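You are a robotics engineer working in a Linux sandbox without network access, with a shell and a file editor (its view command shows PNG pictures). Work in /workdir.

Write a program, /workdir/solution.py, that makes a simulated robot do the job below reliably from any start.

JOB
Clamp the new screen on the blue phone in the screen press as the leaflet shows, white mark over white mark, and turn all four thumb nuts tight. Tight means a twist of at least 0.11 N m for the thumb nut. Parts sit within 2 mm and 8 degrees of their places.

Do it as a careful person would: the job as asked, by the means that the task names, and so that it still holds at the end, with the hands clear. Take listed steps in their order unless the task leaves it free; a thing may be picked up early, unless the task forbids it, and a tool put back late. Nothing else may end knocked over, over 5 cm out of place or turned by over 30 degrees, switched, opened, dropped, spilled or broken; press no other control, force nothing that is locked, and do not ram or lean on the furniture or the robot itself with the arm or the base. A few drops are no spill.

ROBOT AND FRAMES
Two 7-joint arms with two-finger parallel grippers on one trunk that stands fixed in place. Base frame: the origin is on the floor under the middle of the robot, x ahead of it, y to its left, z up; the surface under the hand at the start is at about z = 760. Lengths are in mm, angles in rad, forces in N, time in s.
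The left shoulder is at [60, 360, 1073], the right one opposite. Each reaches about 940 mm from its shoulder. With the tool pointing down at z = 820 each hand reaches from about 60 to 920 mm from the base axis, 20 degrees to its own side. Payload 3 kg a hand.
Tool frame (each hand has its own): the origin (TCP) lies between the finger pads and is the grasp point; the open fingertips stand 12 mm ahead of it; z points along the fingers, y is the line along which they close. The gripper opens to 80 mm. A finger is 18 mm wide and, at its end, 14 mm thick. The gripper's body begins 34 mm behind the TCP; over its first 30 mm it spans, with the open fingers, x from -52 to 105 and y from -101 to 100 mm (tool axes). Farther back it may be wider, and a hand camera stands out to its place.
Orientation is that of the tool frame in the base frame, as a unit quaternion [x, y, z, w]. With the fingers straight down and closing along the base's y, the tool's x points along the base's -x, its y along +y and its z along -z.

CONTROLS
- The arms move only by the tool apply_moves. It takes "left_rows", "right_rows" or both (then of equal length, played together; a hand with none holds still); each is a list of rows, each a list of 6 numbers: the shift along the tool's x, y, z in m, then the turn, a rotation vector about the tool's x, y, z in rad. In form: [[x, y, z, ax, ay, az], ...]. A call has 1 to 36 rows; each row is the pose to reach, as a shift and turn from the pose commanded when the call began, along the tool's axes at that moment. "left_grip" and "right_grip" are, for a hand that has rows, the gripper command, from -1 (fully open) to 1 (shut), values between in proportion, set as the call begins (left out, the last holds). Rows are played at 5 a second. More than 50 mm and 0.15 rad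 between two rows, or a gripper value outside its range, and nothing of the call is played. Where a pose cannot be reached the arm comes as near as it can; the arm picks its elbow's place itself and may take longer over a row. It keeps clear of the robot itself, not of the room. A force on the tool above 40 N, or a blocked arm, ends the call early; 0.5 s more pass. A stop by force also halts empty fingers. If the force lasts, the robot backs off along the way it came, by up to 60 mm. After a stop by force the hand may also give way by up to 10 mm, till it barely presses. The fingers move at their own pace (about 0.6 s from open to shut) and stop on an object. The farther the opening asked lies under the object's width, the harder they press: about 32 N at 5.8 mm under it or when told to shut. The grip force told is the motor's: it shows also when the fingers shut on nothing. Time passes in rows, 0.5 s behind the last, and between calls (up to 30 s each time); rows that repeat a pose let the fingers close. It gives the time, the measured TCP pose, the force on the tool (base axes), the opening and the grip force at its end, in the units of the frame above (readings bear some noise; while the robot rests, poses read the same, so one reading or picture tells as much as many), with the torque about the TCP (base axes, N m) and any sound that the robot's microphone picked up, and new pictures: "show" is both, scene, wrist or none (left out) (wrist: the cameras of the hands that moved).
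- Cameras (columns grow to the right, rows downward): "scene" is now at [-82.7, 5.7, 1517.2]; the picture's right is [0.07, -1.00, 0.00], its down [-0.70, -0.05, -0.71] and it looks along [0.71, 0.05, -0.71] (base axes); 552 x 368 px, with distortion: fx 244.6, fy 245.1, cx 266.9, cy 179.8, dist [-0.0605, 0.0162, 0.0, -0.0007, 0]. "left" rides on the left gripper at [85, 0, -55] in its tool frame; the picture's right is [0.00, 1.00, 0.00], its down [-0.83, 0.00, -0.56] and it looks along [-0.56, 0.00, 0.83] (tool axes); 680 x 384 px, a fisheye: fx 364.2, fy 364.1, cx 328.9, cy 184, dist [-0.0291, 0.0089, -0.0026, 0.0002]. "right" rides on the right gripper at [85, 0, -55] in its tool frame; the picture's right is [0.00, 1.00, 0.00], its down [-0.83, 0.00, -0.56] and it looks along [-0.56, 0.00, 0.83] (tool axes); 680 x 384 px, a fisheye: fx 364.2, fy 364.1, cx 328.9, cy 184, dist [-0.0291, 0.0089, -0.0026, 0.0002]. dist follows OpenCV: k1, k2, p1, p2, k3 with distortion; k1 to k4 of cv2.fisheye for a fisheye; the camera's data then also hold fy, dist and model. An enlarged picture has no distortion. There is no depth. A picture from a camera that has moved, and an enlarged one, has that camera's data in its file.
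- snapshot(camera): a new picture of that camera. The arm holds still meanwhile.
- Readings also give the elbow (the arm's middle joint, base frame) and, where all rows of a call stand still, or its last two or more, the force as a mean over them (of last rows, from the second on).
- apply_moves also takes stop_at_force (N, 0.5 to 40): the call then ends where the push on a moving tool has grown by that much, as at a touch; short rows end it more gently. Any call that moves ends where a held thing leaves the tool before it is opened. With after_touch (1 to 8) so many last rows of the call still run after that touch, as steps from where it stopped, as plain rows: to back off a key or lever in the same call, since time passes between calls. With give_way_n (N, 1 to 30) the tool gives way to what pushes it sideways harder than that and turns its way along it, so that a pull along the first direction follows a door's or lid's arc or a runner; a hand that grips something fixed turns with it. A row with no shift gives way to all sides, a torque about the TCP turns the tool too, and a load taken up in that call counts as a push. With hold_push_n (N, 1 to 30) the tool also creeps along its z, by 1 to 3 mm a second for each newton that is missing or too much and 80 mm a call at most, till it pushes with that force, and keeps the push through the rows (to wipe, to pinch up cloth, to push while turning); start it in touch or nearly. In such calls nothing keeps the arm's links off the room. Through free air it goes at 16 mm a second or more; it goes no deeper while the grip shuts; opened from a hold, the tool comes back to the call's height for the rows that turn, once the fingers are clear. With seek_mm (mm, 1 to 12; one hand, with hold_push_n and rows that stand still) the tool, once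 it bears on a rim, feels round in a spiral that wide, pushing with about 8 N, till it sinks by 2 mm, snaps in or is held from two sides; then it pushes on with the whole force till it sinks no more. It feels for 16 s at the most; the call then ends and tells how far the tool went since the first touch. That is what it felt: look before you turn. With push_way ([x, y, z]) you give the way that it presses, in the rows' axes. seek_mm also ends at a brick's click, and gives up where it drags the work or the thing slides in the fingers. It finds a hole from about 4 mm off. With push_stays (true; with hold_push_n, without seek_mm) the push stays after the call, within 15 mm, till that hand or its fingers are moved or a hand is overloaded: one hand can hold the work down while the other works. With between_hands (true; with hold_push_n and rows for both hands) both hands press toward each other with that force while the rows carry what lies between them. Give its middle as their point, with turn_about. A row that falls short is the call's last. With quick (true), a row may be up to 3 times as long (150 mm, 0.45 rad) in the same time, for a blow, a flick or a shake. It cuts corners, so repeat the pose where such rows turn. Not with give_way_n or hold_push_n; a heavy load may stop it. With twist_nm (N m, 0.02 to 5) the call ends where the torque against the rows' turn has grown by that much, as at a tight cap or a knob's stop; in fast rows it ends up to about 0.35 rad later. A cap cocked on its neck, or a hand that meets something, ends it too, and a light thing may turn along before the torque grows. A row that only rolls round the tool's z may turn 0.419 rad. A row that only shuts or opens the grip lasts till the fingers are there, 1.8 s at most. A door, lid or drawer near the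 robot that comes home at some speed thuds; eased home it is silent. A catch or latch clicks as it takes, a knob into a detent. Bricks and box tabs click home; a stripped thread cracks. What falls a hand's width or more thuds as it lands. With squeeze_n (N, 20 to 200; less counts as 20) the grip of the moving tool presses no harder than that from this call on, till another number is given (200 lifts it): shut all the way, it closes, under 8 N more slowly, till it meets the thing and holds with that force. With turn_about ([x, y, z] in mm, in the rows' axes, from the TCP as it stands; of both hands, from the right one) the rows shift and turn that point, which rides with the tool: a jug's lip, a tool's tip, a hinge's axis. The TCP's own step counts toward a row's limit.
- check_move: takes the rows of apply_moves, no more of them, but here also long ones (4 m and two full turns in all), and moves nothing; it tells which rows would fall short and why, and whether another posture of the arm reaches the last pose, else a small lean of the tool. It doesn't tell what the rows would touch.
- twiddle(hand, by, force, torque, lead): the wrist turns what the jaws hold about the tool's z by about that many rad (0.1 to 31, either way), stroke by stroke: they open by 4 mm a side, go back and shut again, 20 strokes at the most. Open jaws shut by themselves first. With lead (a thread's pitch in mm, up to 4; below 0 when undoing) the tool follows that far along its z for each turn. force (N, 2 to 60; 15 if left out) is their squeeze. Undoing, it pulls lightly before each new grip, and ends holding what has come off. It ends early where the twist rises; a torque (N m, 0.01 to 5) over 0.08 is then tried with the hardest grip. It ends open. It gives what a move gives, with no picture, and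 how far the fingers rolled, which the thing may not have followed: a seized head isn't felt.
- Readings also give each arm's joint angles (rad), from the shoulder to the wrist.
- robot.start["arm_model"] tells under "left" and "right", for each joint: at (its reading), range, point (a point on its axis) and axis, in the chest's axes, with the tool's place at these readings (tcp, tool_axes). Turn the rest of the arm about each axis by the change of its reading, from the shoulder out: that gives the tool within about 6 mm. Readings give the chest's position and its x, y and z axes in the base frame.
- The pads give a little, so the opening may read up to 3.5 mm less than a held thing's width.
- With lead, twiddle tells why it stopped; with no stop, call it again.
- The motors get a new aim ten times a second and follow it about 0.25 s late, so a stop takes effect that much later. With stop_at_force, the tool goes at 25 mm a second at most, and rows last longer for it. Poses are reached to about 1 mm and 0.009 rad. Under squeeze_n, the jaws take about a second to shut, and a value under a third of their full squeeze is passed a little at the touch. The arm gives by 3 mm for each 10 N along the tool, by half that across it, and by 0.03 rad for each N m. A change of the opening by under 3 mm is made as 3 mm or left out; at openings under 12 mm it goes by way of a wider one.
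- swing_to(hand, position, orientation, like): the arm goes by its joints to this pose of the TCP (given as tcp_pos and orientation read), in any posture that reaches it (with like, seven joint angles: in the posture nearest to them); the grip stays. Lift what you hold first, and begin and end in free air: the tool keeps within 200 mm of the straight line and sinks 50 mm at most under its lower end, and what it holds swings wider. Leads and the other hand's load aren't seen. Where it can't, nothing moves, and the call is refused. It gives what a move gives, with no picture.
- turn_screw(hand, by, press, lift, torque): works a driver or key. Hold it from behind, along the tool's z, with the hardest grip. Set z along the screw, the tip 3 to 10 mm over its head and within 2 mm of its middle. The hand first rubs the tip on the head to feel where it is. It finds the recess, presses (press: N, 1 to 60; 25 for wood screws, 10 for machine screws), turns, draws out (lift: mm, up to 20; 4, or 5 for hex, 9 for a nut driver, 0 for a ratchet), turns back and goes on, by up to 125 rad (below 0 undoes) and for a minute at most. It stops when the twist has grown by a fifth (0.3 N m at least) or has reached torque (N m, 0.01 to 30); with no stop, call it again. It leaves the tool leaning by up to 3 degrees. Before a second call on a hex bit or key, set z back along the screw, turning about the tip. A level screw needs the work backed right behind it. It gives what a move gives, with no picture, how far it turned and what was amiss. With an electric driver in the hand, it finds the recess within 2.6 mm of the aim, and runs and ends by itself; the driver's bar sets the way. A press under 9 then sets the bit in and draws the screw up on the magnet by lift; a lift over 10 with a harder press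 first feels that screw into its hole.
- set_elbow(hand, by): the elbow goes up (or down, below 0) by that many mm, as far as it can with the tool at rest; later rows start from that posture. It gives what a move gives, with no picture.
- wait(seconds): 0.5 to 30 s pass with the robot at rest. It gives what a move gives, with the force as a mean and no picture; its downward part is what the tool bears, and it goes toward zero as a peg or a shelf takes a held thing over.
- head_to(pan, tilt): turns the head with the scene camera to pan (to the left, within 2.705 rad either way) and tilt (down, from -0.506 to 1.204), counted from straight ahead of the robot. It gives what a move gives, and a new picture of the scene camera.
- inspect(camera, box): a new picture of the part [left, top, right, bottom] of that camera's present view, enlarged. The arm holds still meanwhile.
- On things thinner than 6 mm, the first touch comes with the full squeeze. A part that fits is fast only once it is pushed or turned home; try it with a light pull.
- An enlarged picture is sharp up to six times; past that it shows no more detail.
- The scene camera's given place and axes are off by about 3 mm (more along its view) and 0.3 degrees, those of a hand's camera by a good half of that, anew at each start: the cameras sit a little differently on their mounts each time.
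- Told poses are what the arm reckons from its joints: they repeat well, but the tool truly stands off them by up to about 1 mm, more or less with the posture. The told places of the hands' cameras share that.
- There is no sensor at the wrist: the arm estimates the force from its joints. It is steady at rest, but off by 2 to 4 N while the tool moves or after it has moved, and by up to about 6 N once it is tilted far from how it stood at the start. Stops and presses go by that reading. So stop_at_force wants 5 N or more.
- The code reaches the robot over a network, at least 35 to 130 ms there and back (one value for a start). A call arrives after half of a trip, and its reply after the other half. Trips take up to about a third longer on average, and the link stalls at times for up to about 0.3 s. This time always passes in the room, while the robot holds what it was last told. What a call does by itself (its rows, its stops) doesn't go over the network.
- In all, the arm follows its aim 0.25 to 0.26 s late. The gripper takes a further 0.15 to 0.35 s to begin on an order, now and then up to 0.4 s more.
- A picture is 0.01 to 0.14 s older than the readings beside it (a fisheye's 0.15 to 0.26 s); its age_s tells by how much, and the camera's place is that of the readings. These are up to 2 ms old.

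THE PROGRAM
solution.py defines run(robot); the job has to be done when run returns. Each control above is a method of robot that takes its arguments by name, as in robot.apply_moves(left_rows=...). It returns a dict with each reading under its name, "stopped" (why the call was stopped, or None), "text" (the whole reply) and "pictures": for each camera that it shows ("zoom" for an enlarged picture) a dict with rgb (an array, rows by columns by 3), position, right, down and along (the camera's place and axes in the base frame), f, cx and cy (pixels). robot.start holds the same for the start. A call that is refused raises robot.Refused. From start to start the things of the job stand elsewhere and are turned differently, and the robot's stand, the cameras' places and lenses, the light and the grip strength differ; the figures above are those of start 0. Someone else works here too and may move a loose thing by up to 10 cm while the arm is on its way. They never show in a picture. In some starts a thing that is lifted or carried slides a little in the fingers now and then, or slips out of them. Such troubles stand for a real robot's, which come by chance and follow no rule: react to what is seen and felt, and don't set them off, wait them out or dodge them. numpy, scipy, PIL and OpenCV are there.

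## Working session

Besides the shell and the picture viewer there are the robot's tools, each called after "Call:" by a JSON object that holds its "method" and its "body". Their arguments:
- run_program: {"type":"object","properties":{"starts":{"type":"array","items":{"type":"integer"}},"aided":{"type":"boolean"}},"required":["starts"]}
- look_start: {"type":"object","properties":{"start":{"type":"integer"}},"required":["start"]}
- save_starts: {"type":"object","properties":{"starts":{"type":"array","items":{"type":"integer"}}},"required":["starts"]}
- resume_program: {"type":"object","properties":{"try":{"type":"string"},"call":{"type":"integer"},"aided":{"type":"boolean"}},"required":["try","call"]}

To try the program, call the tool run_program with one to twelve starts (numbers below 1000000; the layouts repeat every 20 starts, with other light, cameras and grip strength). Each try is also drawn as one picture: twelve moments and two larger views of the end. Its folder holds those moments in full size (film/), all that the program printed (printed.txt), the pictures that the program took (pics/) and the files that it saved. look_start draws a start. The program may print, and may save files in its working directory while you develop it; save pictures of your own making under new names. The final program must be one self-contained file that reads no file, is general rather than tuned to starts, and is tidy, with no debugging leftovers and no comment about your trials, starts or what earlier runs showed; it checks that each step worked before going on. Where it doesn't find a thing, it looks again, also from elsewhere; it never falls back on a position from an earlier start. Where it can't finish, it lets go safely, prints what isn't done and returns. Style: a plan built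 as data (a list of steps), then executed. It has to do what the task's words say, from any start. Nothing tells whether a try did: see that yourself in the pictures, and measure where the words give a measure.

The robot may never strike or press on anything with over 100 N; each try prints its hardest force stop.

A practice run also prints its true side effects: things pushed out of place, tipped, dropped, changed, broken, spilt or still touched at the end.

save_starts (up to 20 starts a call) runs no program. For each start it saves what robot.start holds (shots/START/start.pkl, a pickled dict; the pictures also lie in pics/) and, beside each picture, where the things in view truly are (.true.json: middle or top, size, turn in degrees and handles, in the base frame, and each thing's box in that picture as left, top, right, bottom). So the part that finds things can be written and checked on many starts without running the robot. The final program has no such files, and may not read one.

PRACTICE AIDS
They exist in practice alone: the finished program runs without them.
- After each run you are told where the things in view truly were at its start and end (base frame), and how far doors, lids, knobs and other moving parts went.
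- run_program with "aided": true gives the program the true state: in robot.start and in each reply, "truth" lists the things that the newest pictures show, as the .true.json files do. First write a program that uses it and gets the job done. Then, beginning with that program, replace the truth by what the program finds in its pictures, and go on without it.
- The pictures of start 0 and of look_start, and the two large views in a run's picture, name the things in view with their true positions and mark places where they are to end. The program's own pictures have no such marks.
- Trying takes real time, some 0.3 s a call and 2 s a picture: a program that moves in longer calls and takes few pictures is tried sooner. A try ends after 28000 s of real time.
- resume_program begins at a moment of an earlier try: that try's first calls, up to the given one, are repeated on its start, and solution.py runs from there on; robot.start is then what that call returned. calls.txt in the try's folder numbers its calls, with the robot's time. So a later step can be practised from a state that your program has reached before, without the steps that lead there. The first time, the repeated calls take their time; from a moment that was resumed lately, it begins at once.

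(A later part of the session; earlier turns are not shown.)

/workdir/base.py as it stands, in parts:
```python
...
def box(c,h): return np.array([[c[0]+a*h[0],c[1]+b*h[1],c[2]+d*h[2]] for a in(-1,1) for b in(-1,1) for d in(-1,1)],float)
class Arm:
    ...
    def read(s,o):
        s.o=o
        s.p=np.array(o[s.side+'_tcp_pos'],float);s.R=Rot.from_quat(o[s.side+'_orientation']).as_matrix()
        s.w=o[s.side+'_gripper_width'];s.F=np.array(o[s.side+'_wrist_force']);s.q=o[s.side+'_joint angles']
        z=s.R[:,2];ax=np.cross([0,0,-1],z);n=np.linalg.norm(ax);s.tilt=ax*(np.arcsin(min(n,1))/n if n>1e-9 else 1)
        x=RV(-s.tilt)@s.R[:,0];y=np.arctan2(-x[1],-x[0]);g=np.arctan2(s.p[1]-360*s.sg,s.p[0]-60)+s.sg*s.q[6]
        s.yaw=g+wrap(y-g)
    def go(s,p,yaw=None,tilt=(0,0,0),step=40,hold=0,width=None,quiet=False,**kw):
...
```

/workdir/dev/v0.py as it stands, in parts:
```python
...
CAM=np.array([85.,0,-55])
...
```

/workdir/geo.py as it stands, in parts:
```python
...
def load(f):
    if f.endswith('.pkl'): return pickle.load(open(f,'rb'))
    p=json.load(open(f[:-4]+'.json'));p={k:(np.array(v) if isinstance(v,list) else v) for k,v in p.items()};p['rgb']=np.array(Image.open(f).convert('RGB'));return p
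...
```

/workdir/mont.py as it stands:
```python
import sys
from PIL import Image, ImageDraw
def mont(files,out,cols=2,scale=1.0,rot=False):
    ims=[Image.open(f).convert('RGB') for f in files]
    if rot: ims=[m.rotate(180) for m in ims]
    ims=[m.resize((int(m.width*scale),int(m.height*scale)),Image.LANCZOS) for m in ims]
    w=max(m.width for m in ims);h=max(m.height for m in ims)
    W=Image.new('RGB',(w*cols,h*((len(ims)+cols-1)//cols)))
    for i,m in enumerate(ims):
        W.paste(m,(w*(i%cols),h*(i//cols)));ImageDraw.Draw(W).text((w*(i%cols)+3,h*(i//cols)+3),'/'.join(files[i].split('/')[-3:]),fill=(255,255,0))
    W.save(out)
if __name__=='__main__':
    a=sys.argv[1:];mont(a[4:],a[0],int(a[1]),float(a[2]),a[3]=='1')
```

```bash
cd /workdir; cut -c1-260 runs/012_start6/printed.txt | head -24; python mont.py pics/a.png 2 1.6 0 runs/012_start6/head.png runs/012_start6/park.png
```

```text
[ 387.4 -280.9 1137.7] [-0.0022, 1.0, 0.0008] [0.8261, 0.0014, 0.5635]
go t 2.6 p [617.3 -10.3 904.7] yaw -2.0 tilt [-2.  4.] q [0.339, 0.538, 0.248, 1.773, -0.166, 0.857, 0.665]
snap  cam [ 85.22  -0.08 -54.36] right [   1.1 1000.    -2. ] world [532.3 -10.1 959.4] [   0.9 1000.    -0. ]
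wait t 3.8 p [617.2 -10.4 904.9] yaw -2.0 tilt [0. 2.] q [0.339, 0.536, 0.248, 1.775, -0.166, 0.853, 0.665]
wait t 4.9 p [617.2 -10.4 904.9] yaw -2.0 tilt [0. 2.] q [0.339, 0.536, 0.248, 1.775, -0.166, 0.853, 0.665]
wait t 6.0 p [617.2 -10.4 904.9] yaw -2.0 tilt [0. 2.] q [0.339, 0.536, 0.248, 1.775, -0.166, 0.853, 0.665]
snap  cam [ 85.11   0.03 -54.33] right [   1.2 1000.    -0.6] world [532.2 -10.2 959.4] [   0.8 1000.     0.6]
hold t 7.0 p [617.2 -10.4 904.9] yaw -2.0 tilt [0. 2.] q [0.339, 0.536, 0.248, 1.775, -0.166, 0.853, 0.665] cam [ 85.11   0.03 -54.33] right [   1.2 1000.    -0.6] world [532.2 -10.2 959.4] [   0.8 1000.     0.6]
wait t 9.7 p [617.2 -10.4 904.9] yaw -2.0 tilt [0. 2.] q [0.339, 0.536, 0.248, 1.775, -0.166, 0.853, 0.665]
go t 12.8 p [617.6 -10.1 904.7] yaw 1570.8 tilt [ 2.83 -2.83] q [0.112, 0.585, 0.508, 1.77, -0.358, 0.876, -0.791]
snap  cam [ 84.85  -0.15 -54.54] right [   0.61 1000.01    1.57] world [617.6 -95.1 959. ] [-1000.     -0.6    -4.4]
wait t 14.1 p [617.6 -10.  904.9] yaw 1570.8 tilt [ 2.83 -2.83] q [0.112, 0.585, 0.508, 1.77, -0.358, 0.876, -0.789]
wait t 15.1 p [617.6 -10.  904.8] yaw 1570.8 tilt [ 2.83 -2.83] q [0.112, 0.585, 0.508, 1.77, -0.358, 0.876, -0.789]
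wait t 16.2 p [617.5 -10.  904.8] yaw 1570.8 tilt [ 2.83 -2.83] q [0.112, 0.585, 0.508, 1.77, -0.358, 0.876, -0.789]
snap  cam [ 84.85  -0.15 -54.54] right [  -0.19 1000.01    1.67] world [617.5 -95.  959.1] [-1000.      0.2    -4.5]
hold t 17.3 p [617.6 -10.  904.8] yaw 1570.8 tilt [ 2.83 -2.83] q [0.112, 0.585, 0.508, 1.77, -0.358, 0.876, -0.789] cam [ 84.85  -0.05 -54.54] right [  -0.19 1000.01    1.67] world [617.5 -95.  959.1] [-1000.      0.2    -4.5]
wait t 19.9 p [617.6 -10.  904.8] yaw 1570.8 tilt [ 2.83 -2.83] q [0.112, 0.585, 0.508, 1.77, -0.358, 0.876, -0.789]
go t 22.9 p [617.3 -10.7 905.4] yaw 2999.4 tilt [-2.42 -5.85] q [-0.082, 0.667, 0.744, 1.758, -0.553, 0.934, -2.107]
snap  cam [ 84.72  -0.38 -54.08] right [  1.52 999.97   1.38] world [700.9 -22.2 960. ] [-140.2 -990.1    0.2]
wait t 24.1 p [617.2 -10.6 905.5] yaw 2997.4 tilt [-2.43 -5.84] q [-0.082, 0.667, 0.744, 1.758, -0.553, 0.934, -2.105]
wait t 25.2 p [617.2 -10.6 905.5] yaw 2997.4 tilt [-2.43 -5.84] q [-0.082, 0.667, 0.744, 1.758, -0.553, 0.934, -2.105]
wait t 26.3 p [617.2 -10.6 905.5] yaw 2997.4 tilt [-2.43 -5.84] q [-0.082, 0.667, 0.744, 1.758, -0.553, 0.934, -2.105]
snap  cam [ 84.85  -0.36 -53.98] right [   2.21 1000.06    1.38] world [700.9 -22.3 960. ] [-141.5 -990.     0.2]
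hold t 27.4 p [617.2 -10.6 905.5] yaw 2997.4 tilt [-2.43 -5.84] q [-0.082, 0.667, 0.744, 1.758, -0.553, 0.934, -2.105] cam [ 84.85  -0.36 -53.98] right [   2.21 1000.06    1.38] world [700.9 -22.3 960. ] [-141.5 -990.     0.2]
```

View /workdir/pics/a.png

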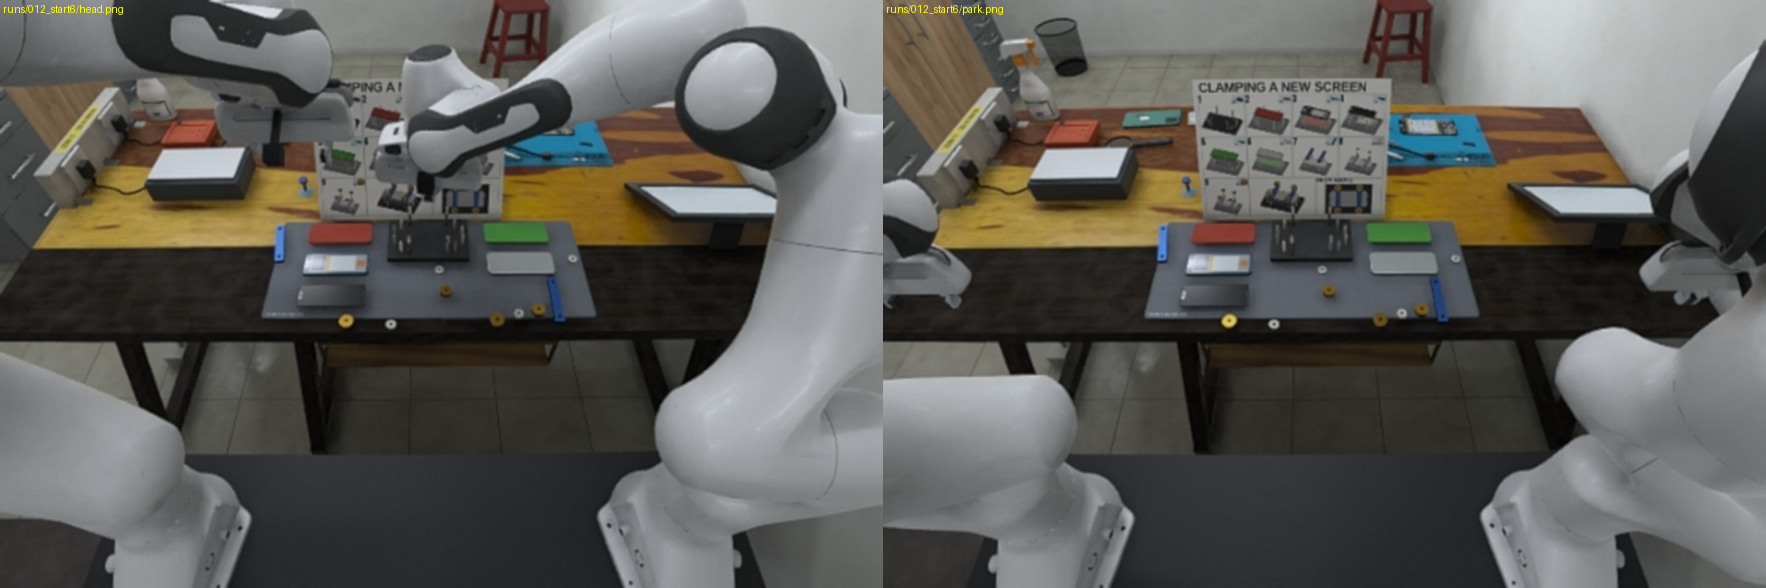

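```bash
cd /workdir; cat base.py > solution.py; cat >> solution.py <<'EOF'
def run(robot):
    A=Arm(robot,'left');P=np.array([617,-10,0.]);D=[]
    def rec(tag):
        o=robot.apply_moves(left_rows=[[0]*6]*2,show='wrist');A.read(o);c=o['pictures']['left']
        D.append((tag,A.cp.copy(),A.cyaw,A.p.copy(),A.R.copy(),c['position'],np.stack([c['right'],c['down'],c['along']],1),A.q))
    c=robot.start['pictures']['left'];D.append(('start',A.p,0,A.p.copy(),A.R.copy(),c['position'],np.stack([c['right'],c['down'],c['along']],1),A.q))
    for k in range(8):
        A.go(P+[0.3*(k%3),0.3*(k%2),880+2*(k%4)],-1.57,width=0,quiet=True);rec('small')
    for yaw in(-3,-2.2,-1.57,-0.8,0,0.7):
        A.go(P+[0,0,880],yaw,quiet=True);rec('yaw')
    for p in ([617,-50,880],[660,30,880],[560,30,880],[560,130,880],[460,230,880],[460,230,820]):
        A.go(p,0,quiet=True);rec('pos')
    pickle.dump(D,open('D.pk','wb'))
EOF
```

```text
(no output)
```

Call:
{"method": "run_program", "body": {"starts": [6]}}

```text
start 6: the program ran to its end; ended at 48 s after 40 calls; force stops 0; side effects: none; picture: runs/013_start6/film.png
truly, at the start (base frame, mm): bed pad middle [641.0, 185.0, 775.0], turned -90.0 degrees; screenless phone middle [555.0, 185.0, 771.0], turned -90.0 degrees; new screen middle [469.0, 185.0, 775.0], turned -90.0 degrees; cushion pad middle [641.0, -205.0, 775.0], turned -90.0 degrees; press plate middle [555.0, -205.0, 770.0], turned -90.0 degrees; clamp bar middle [616.0, 317.0, 771.0], turned 100.0 degrees; clamp bar middle [458.0, -263.0, 771.0], turned -91.0 degrees; thick washer middle [538.0, -32.0, 769.0], turned 6.0 degrees; thick washer middle [426.0, -185.0, 769.0], turned -169.0 degrees; thick washer middle [406.0, 64.0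, 763.0], turned 52.0 degrees; thick washer middle [567.0, -320.0, 769.0], turned 163.0 degrees; thumb nut middle [409.0, 149.0, 768.0], turned 6.0 degrees; thumb nut middle [414.0, -141.0, 770.0], turned 94.0 degrees; thumb nut middle [430.0, -223.0, 773.0], turned 172.0 degrees; thumb nut middle [478.0, -44.0, 773.0], turned 87.0 degrees; screen press middle [617.0, -10.0, 801.0], turned -90.0 degrees
truly, at the end (base frame, mm): bed pad middle [641.0, 185.0, 775.0], turned -90.0 degrees; screenless phone middle [555.0, 185.0, 771.0], turned -90.0 degrees; new screen middle [469.0, 185.0, 775.0], turned -90.0 degrees; cushion pad middle [641.0, -205.0, 775.0], turned -90.0 degrees; press plate middle [555.0, -205.0, 770.0], turned -90.0 degrees; clamp bar middle [616.0, 317.0, 771.0], turned 100.0 degrees; clamp bar middle [458.0, -263.0, 771.0], turned -91.0 degrees; thick washer middle [538.0, -32.0, 769.0], turned 6.0 degrees; thick washer middle [426.0, -185.0, 769.0], turned -169.0 degrees; thick washer middle [406.0, 64.0, 763.0], turned 52.0 degrees; thick washer middle [567.0, -320.0, 769.0], turned 163.0 degrees; thumb nut middle [409.0, 149.0, 768.0], turned 6.0 degrees; thumb nut middle [414.0, -141.0, 770.0], turned 94.0 degrees; thumb nut middle [430.0, -223.0, 773.0], turned 172.0 degrees; thumb nut middle [478.0, -44.0, 773.0], turned 87.0 degrees; job board middle [555.0, -10.0, 766.0], turned -90.0 degrees
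```

```bash
cd /workdir; cat > dev/t1.py <<'EOF'
import sys;sys.path.insert(0,'dev')
from v0 import *
D=pickle.load(open('runs/013_start6/D.pk','rb'))
M=Rotation.from_matrix([d[4].T@d[6] for d in D]).mean().as_matrix()
print(D[0][4].T@(D[0][5]-D[0][3]))
for tag,cp,cy,p,R,c,C,q in D:
    Rp=Rotation.from_matrix(C@M.T).as_matrix()
    pc=c-Rp@CAM
    print(tag,round(cy,2),'tcp-cmd',p-cp,'cam-cmd',pc-cp,'cam-tcp',pc-p,'rot',Rotation.from_matrix(Rp@R.T).as_rotvec()*1000,q)
EOF
python dev/t1.py
```

```text
[ 85.3  -0.4 -55.3]
start 0 tcp-cmd [0. 0. 0.] cam-cmd [-0.27 -0.32  0.35] cam-tcp [-0.27 -0.32  0.35] rot [ 0.42 -0.61  0.64] [0.23, -0.14, 0.086, 2.251, 0.014, 1.028, 0.309]
small -1.57 tcp-cmd [-0.25  0.24 -0.12] cam-cmd [-0.21  0.06 -0.48] cam-tcp [ 0.04 -0.19 -0.37] rot [-0.14 -0.31  0.06] [0.34, 0.609, 0.278, 1.733, -0.211, 0.827, -0.857]
small -1.57 tcp-cmd [ 0.17  0.17 -0.28] cam-cmd [ 0.21 -0.01 -0.46] cam-tcp [ 0.04 -0.18 -0.17] rot [-0.06 -0.17  0.08] [0.34, 0.607, 0.278, 1.73, -0.209, 0.833, -0.859]
small -1.57 tcp-cmd [ 0.09  0.51 -0.36] cam-cmd [ 0.11  0.34 -0.54] cam-tcp [ 0.03 -0.17 -0.19] rot [ 0.08 -0.01  0.06] [0.339, 0.604, 0.279, 1.73, -0.208, 0.836, -0.86]
small -1.57 tcp-cmd [-0.44 -0.07 -0.19] cam-cmd [-0.28 -0.15 -0.36] cam-tcp [ 0.16 -0.08 -0.17] rot [-0.06 -0.35  0.18] [0.339, 0.599, 0.279, 1.733, -0.208, 0.838, -0.86]
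small -1.57 tcp-cmd [0.09 0.08 0.25] cam-cmd [0.13 0.11 0.07] cam-tcp [ 0.04  0.03 -0.19] rot [ 0.08 -0.19  0.12] [0.34, 0.609, 0.278, 1.731, -0.211, 0.829, -0.859]
small -1.57 tcp-cmd [-0.34 -0.09  0.16] cam-cmd [-0.19 -0.26 -0.03] cam-tcp [ 0.15 -0.17 -0.19] rot [ 0.08 -0.23  0.2 ] [0.339, 0.606, 0.278, 1.731, -0.209, 0.833, -0.859]
small -1.57 tcp-cmd [0.25 0.34 0.16] cam-cmd [ 0.29 -0.04 -0.02] cam-tcp [ 0.04 -0.38 -0.17] rot [-0.06 -0.29  0.02] [0.339, 0.604, 0.279, 1.73, -0.208, 0.836, -0.86]
small -1.57 tcp-cmd [ 0.07 -0.09  0.24] cam-cmd [ 0.1  -0.26 -0.05] cam-tcp [ 0.03 -0.17 -0.29] rot [ 0.08 -0.13  0.  ] [0.339, 0.6, 0.279, 1.73, -0.208, 0.84, -0.86]
yaw -3.0 tcp-cmd [ 0.24 -0.05  0.07] cam-cmd [-0.19 -0.22  0.05] cam-tcp [-0.43 -0.17 -0.02] rot [ 1.43 -0.08 -0.49] [0.126, 0.668, 0.531, 1.717, -0.426, 0.874, -2.155]
yaw -2.2 tcp-cmd [ 0.22 -0.62 -0.24] cam-cmd [ 0.18 -0.89 -0.35] cam-tcp [-0.04 -0.27 -0.11] rot [ 2.03 -0.49 -0.45] [0.243, 0.632, 0.393, 1.726, -0.311, 0.845, -1.424]
yaw -1.57 tcp-cmd [ 0.16 -0.08 -0.22] cam-cmd [ 0.15 -0.33 -0.24] cam-tcp [-0.   -0.25 -0.03] rot [ 0.58 -0.5   1.28] [0.335, 0.611, 0.284, 1.73, -0.216, 0.831, -0.85]
yaw -0.8 tcp-cmd [ 0.14 -0.12 -0.27] cam-cmd [-0.24 -0.54 -0.33] cam-tcp [-0.38 -0.42 -0.06] rot [ 0.67  0.34 -1.57] [0.456, 0.597, 0.147, 1.733, -0.113, 0.82, -0.141]
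yaw -0.0 tcp-cmd [0.1  0.02 0.  ] cam-cmd [-0.39 -0.42 -0.09] cam-tcp [-0.49 -0.43 -0.09] rot [-0.26 -0.12  0.83] [0.581, 0.59, 0.007, 1.733, -0.007, 0.819, 0.592]
yaw 0.7 tcp-cmd [ 0.04 -0.29  0.27] cam-cmd [ 0.02 -0.72  0.18] cam-tcp [-0.02 -0.43 -0.09] rot [-0.43 -1.44  0.51] [0.688, 0.593, -0.113, 1.731, 0.091, 0.82, 1.227]
pos -0.0 tcp-cmd [-0.36  0.16  0.1 ] cam-cmd [-0.15 -0.19 -0.1 ] cam-tcp [ 0.2  -0.35 -0.2 ] rot [ 0.23 -0.03 -0.57] [0.618, 0.654, 0.019, 1.621, -0.019, 0.867, 0.648]
pos 0.0 tcp-cmd [ 0.1  -0.09  0.09] cam-cmd [-0.19 -0.61  0.  ] cam-tcp [-0.29 -0.53 -0.08] rot [ 0.44 -0.17 -0.5 ] [0.503, 0.635, 0.002, 1.655, -0.005, 0.853, 0.508]
pos 0.0 tcp-cmd [-0.37 -0.17  0.25] cam-cmd [-0.44 -0.39  0.14] cam-tcp [-0.08 -0.22 -0.11] rot [ 0.03 -0.2   0.01] [0.565, 0.412, 0.019, 2.037, -0.016, 0.693, 0.597]
pos 0.0 tcp-cmd [-0.41 -0.05 -0.1 ] cam-cmd [-0.57 -0.57  0.12] cam-tcp [-0.16 -0.53  0.22] rot [ 0.22 -0.64 -0.21] [0.445, 0.297, -0.014, 2.224, 0.003, 0.62, 0.431]
pos 0.0 tcp-cmd [ 0.17 -0.53  0.07] cam-cmd [ 0.   -0.67 -0.02] cam-tcp [-0.17 -0.14 -0.09] rot [ 0.01 -0.42 -0.28] [0.372, -0.002, -0.056, 2.663, -0.005, 0.48, 0.321]
pos 0.0 tcp-cmd [-0.23  0.5  -0.12] cam-cmd [-0.39 -0.02 -0.21] cam-tcp [-0.16 -0.52 -0.09] rot [-0.08 -0.47  0.08] [0.367, 0.183, -0.047, 2.656, 0.023, 0.3, 0.3]
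```

```bash
cd /workdir; R=runs/008_start2; ls $R | grep png | tr '\n' ' '; python mont.py pics/a.png 4 0.7 0 $R/bed_held.png $R/pho_held.png $R/scr_held.png $R/scr_down.png $R/scr_after.png $R/cus_held.png $R/pla_held.png $R/barA_held.png $R/wasA_held.png $R/wasA_after.png $R/nutB_held.png $R/nutB_on.png
```

```text
barA_after.png barA_held.png barA_pre.png barB_after.png barB_held.png barB_pre.png bed_after.png bed_down.png bed_grip.png bed_held.png bed_pre.png cus_after.png cus_down.png cus_grip.png cus_held.png cus_pre.png film.png nutB_held.png nutB_on.png nutB_pre.png pho_after.png pho_down.png pho_grip.png pho_held.png pho_pre.png pla_after.png pla_down.png pla_grip.png pla_held.png pla_pre.png scr_after.png scr_down.png scr_grip.png scr_held.png scr_pre.png wasA_after.png wasA_held.png wasA_pre.png wasB_after.png wasB_held.png wasB_pre.png 
```

View /workdir/pics/a.png

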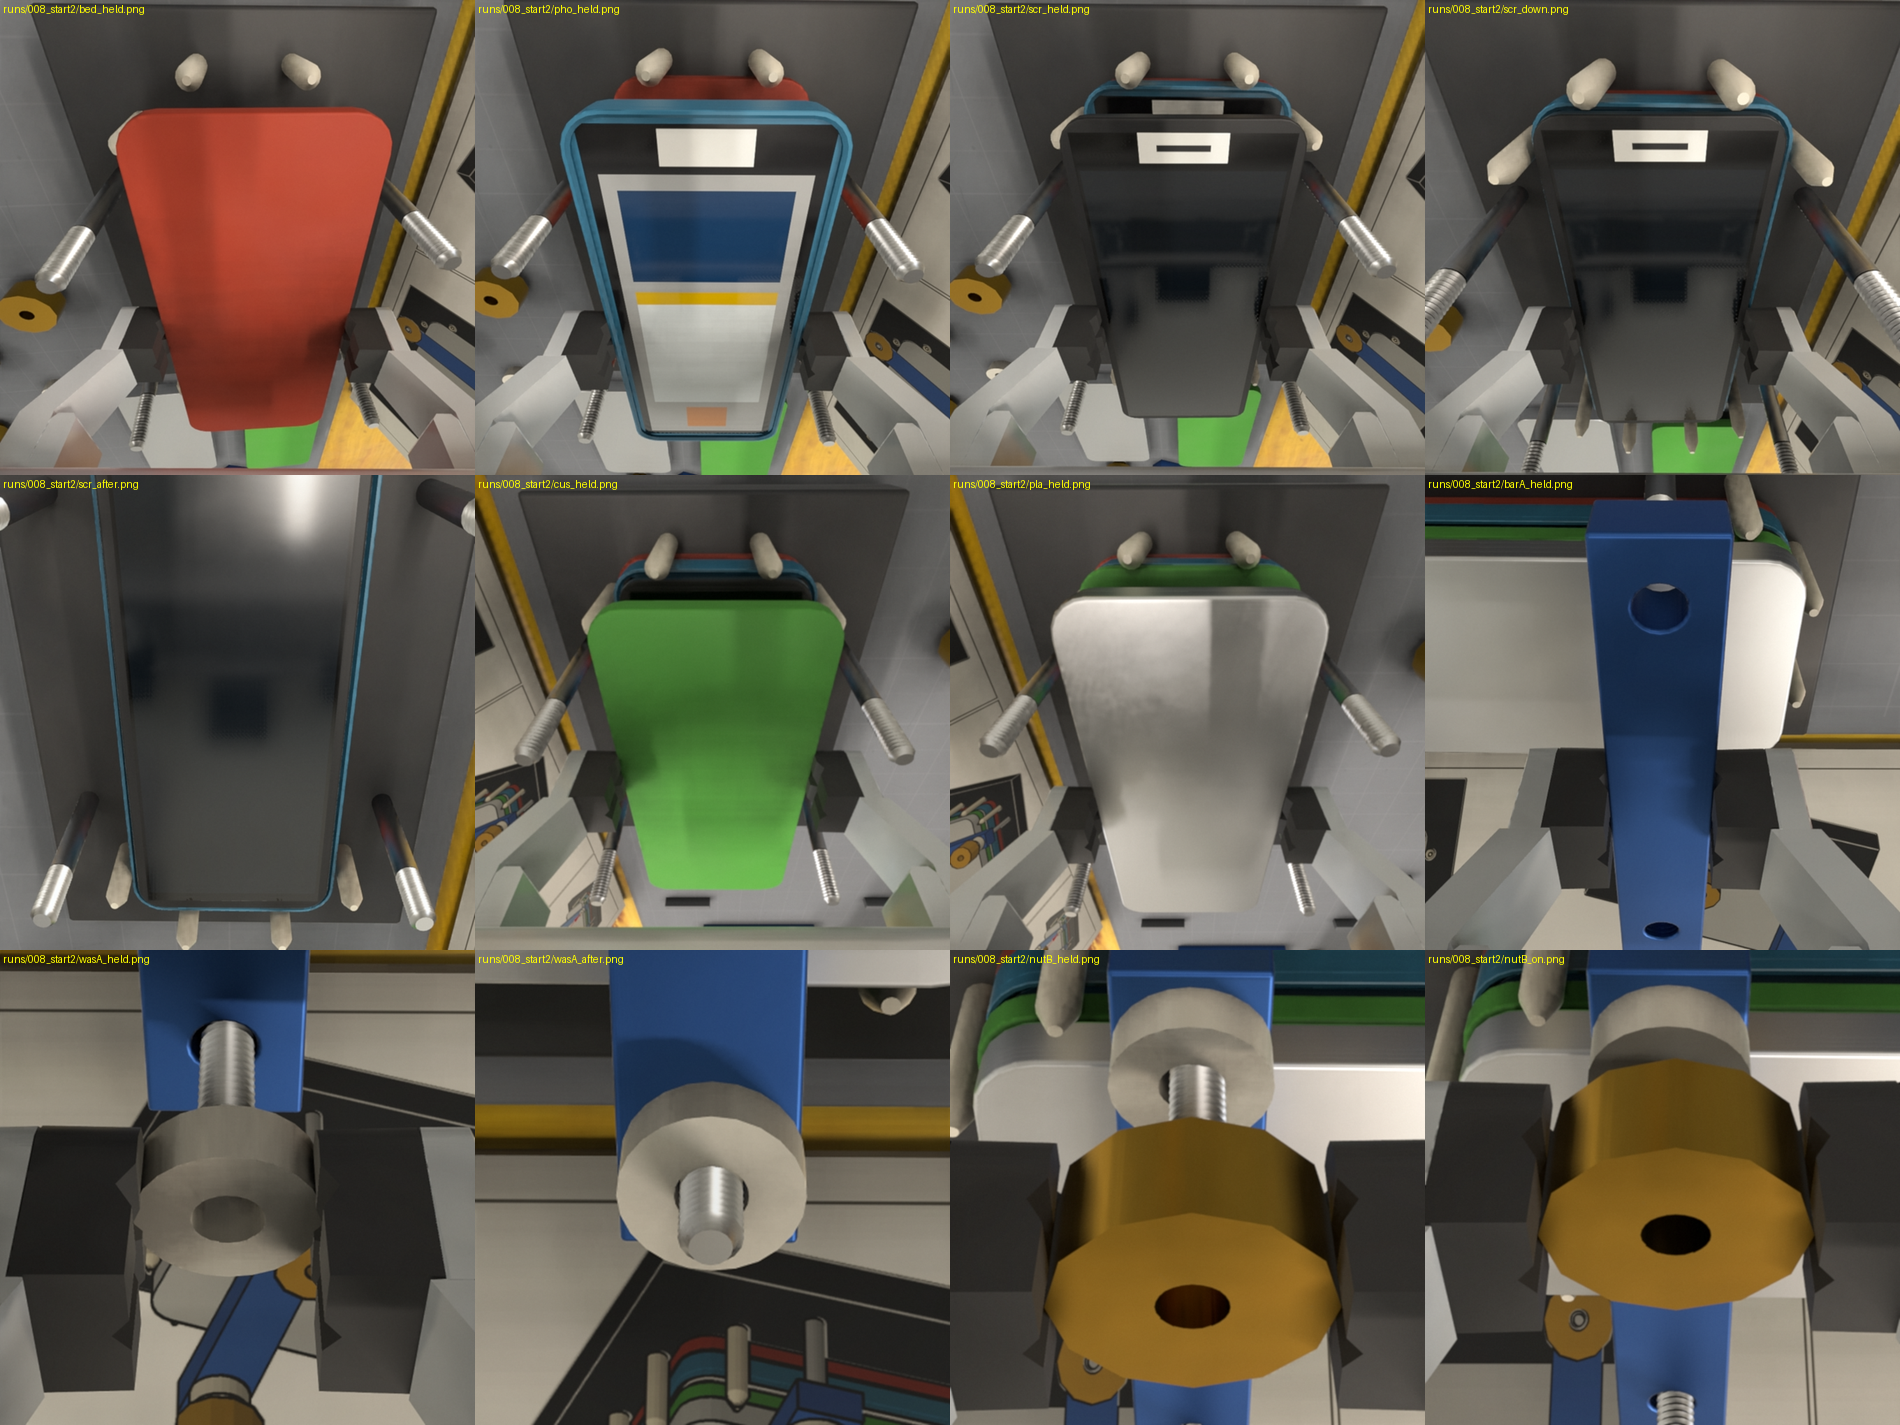

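```bash
mkdir -p /workdir/src; cd /workdir; cat base.py > solution.py; cat >> solution.py <<'EOF'
def sproject(p,X):
    d=np.asarray(X,float)-p['position'];c=np.stack([d@p['right'],d@p['down'],d@p['along']],-1)
    x=c[...,0]/c[...,2];y=c[...,1]/c[...,2];k=p['dist'];r2=x*x+y*y;s=1+r2*(k[0]+r2*k[1])
    return np.stack([p['f']*x*s+p['cx'],p['fy']*y*s+p['cy']],-1)
def run(robot):
    L=Arm(robot,'left');Rr=Arm(robot,'right')
    L.go([280,620,980],0,quiet=True);Rr.go([280,-620,980],0,quiet=True)
    o=robot.head_to(pan=0,tilt=0.9);c=o['pictures']['scene'];D={'native':c,'truth':o['truth'],'tiles':[]}
    for x in (370,690):
        for y in (-360,30,420):
            q=sproject(c,box((x,y,770),(165,200,0)));lo=np.maximum(q.min(0),0);hi=np.minimum(q.max(0),[552,368])
            o=robot.inspect(camera='scene',box=[int(lo[0]),int(lo[1]),int(hi[0]),int(hi[1])]);D['tiles'].append(o['pictures']['zoom'])
    pickle.dump(D,open('D.pk','wb'))
EOF
```

```text
(no output)
```

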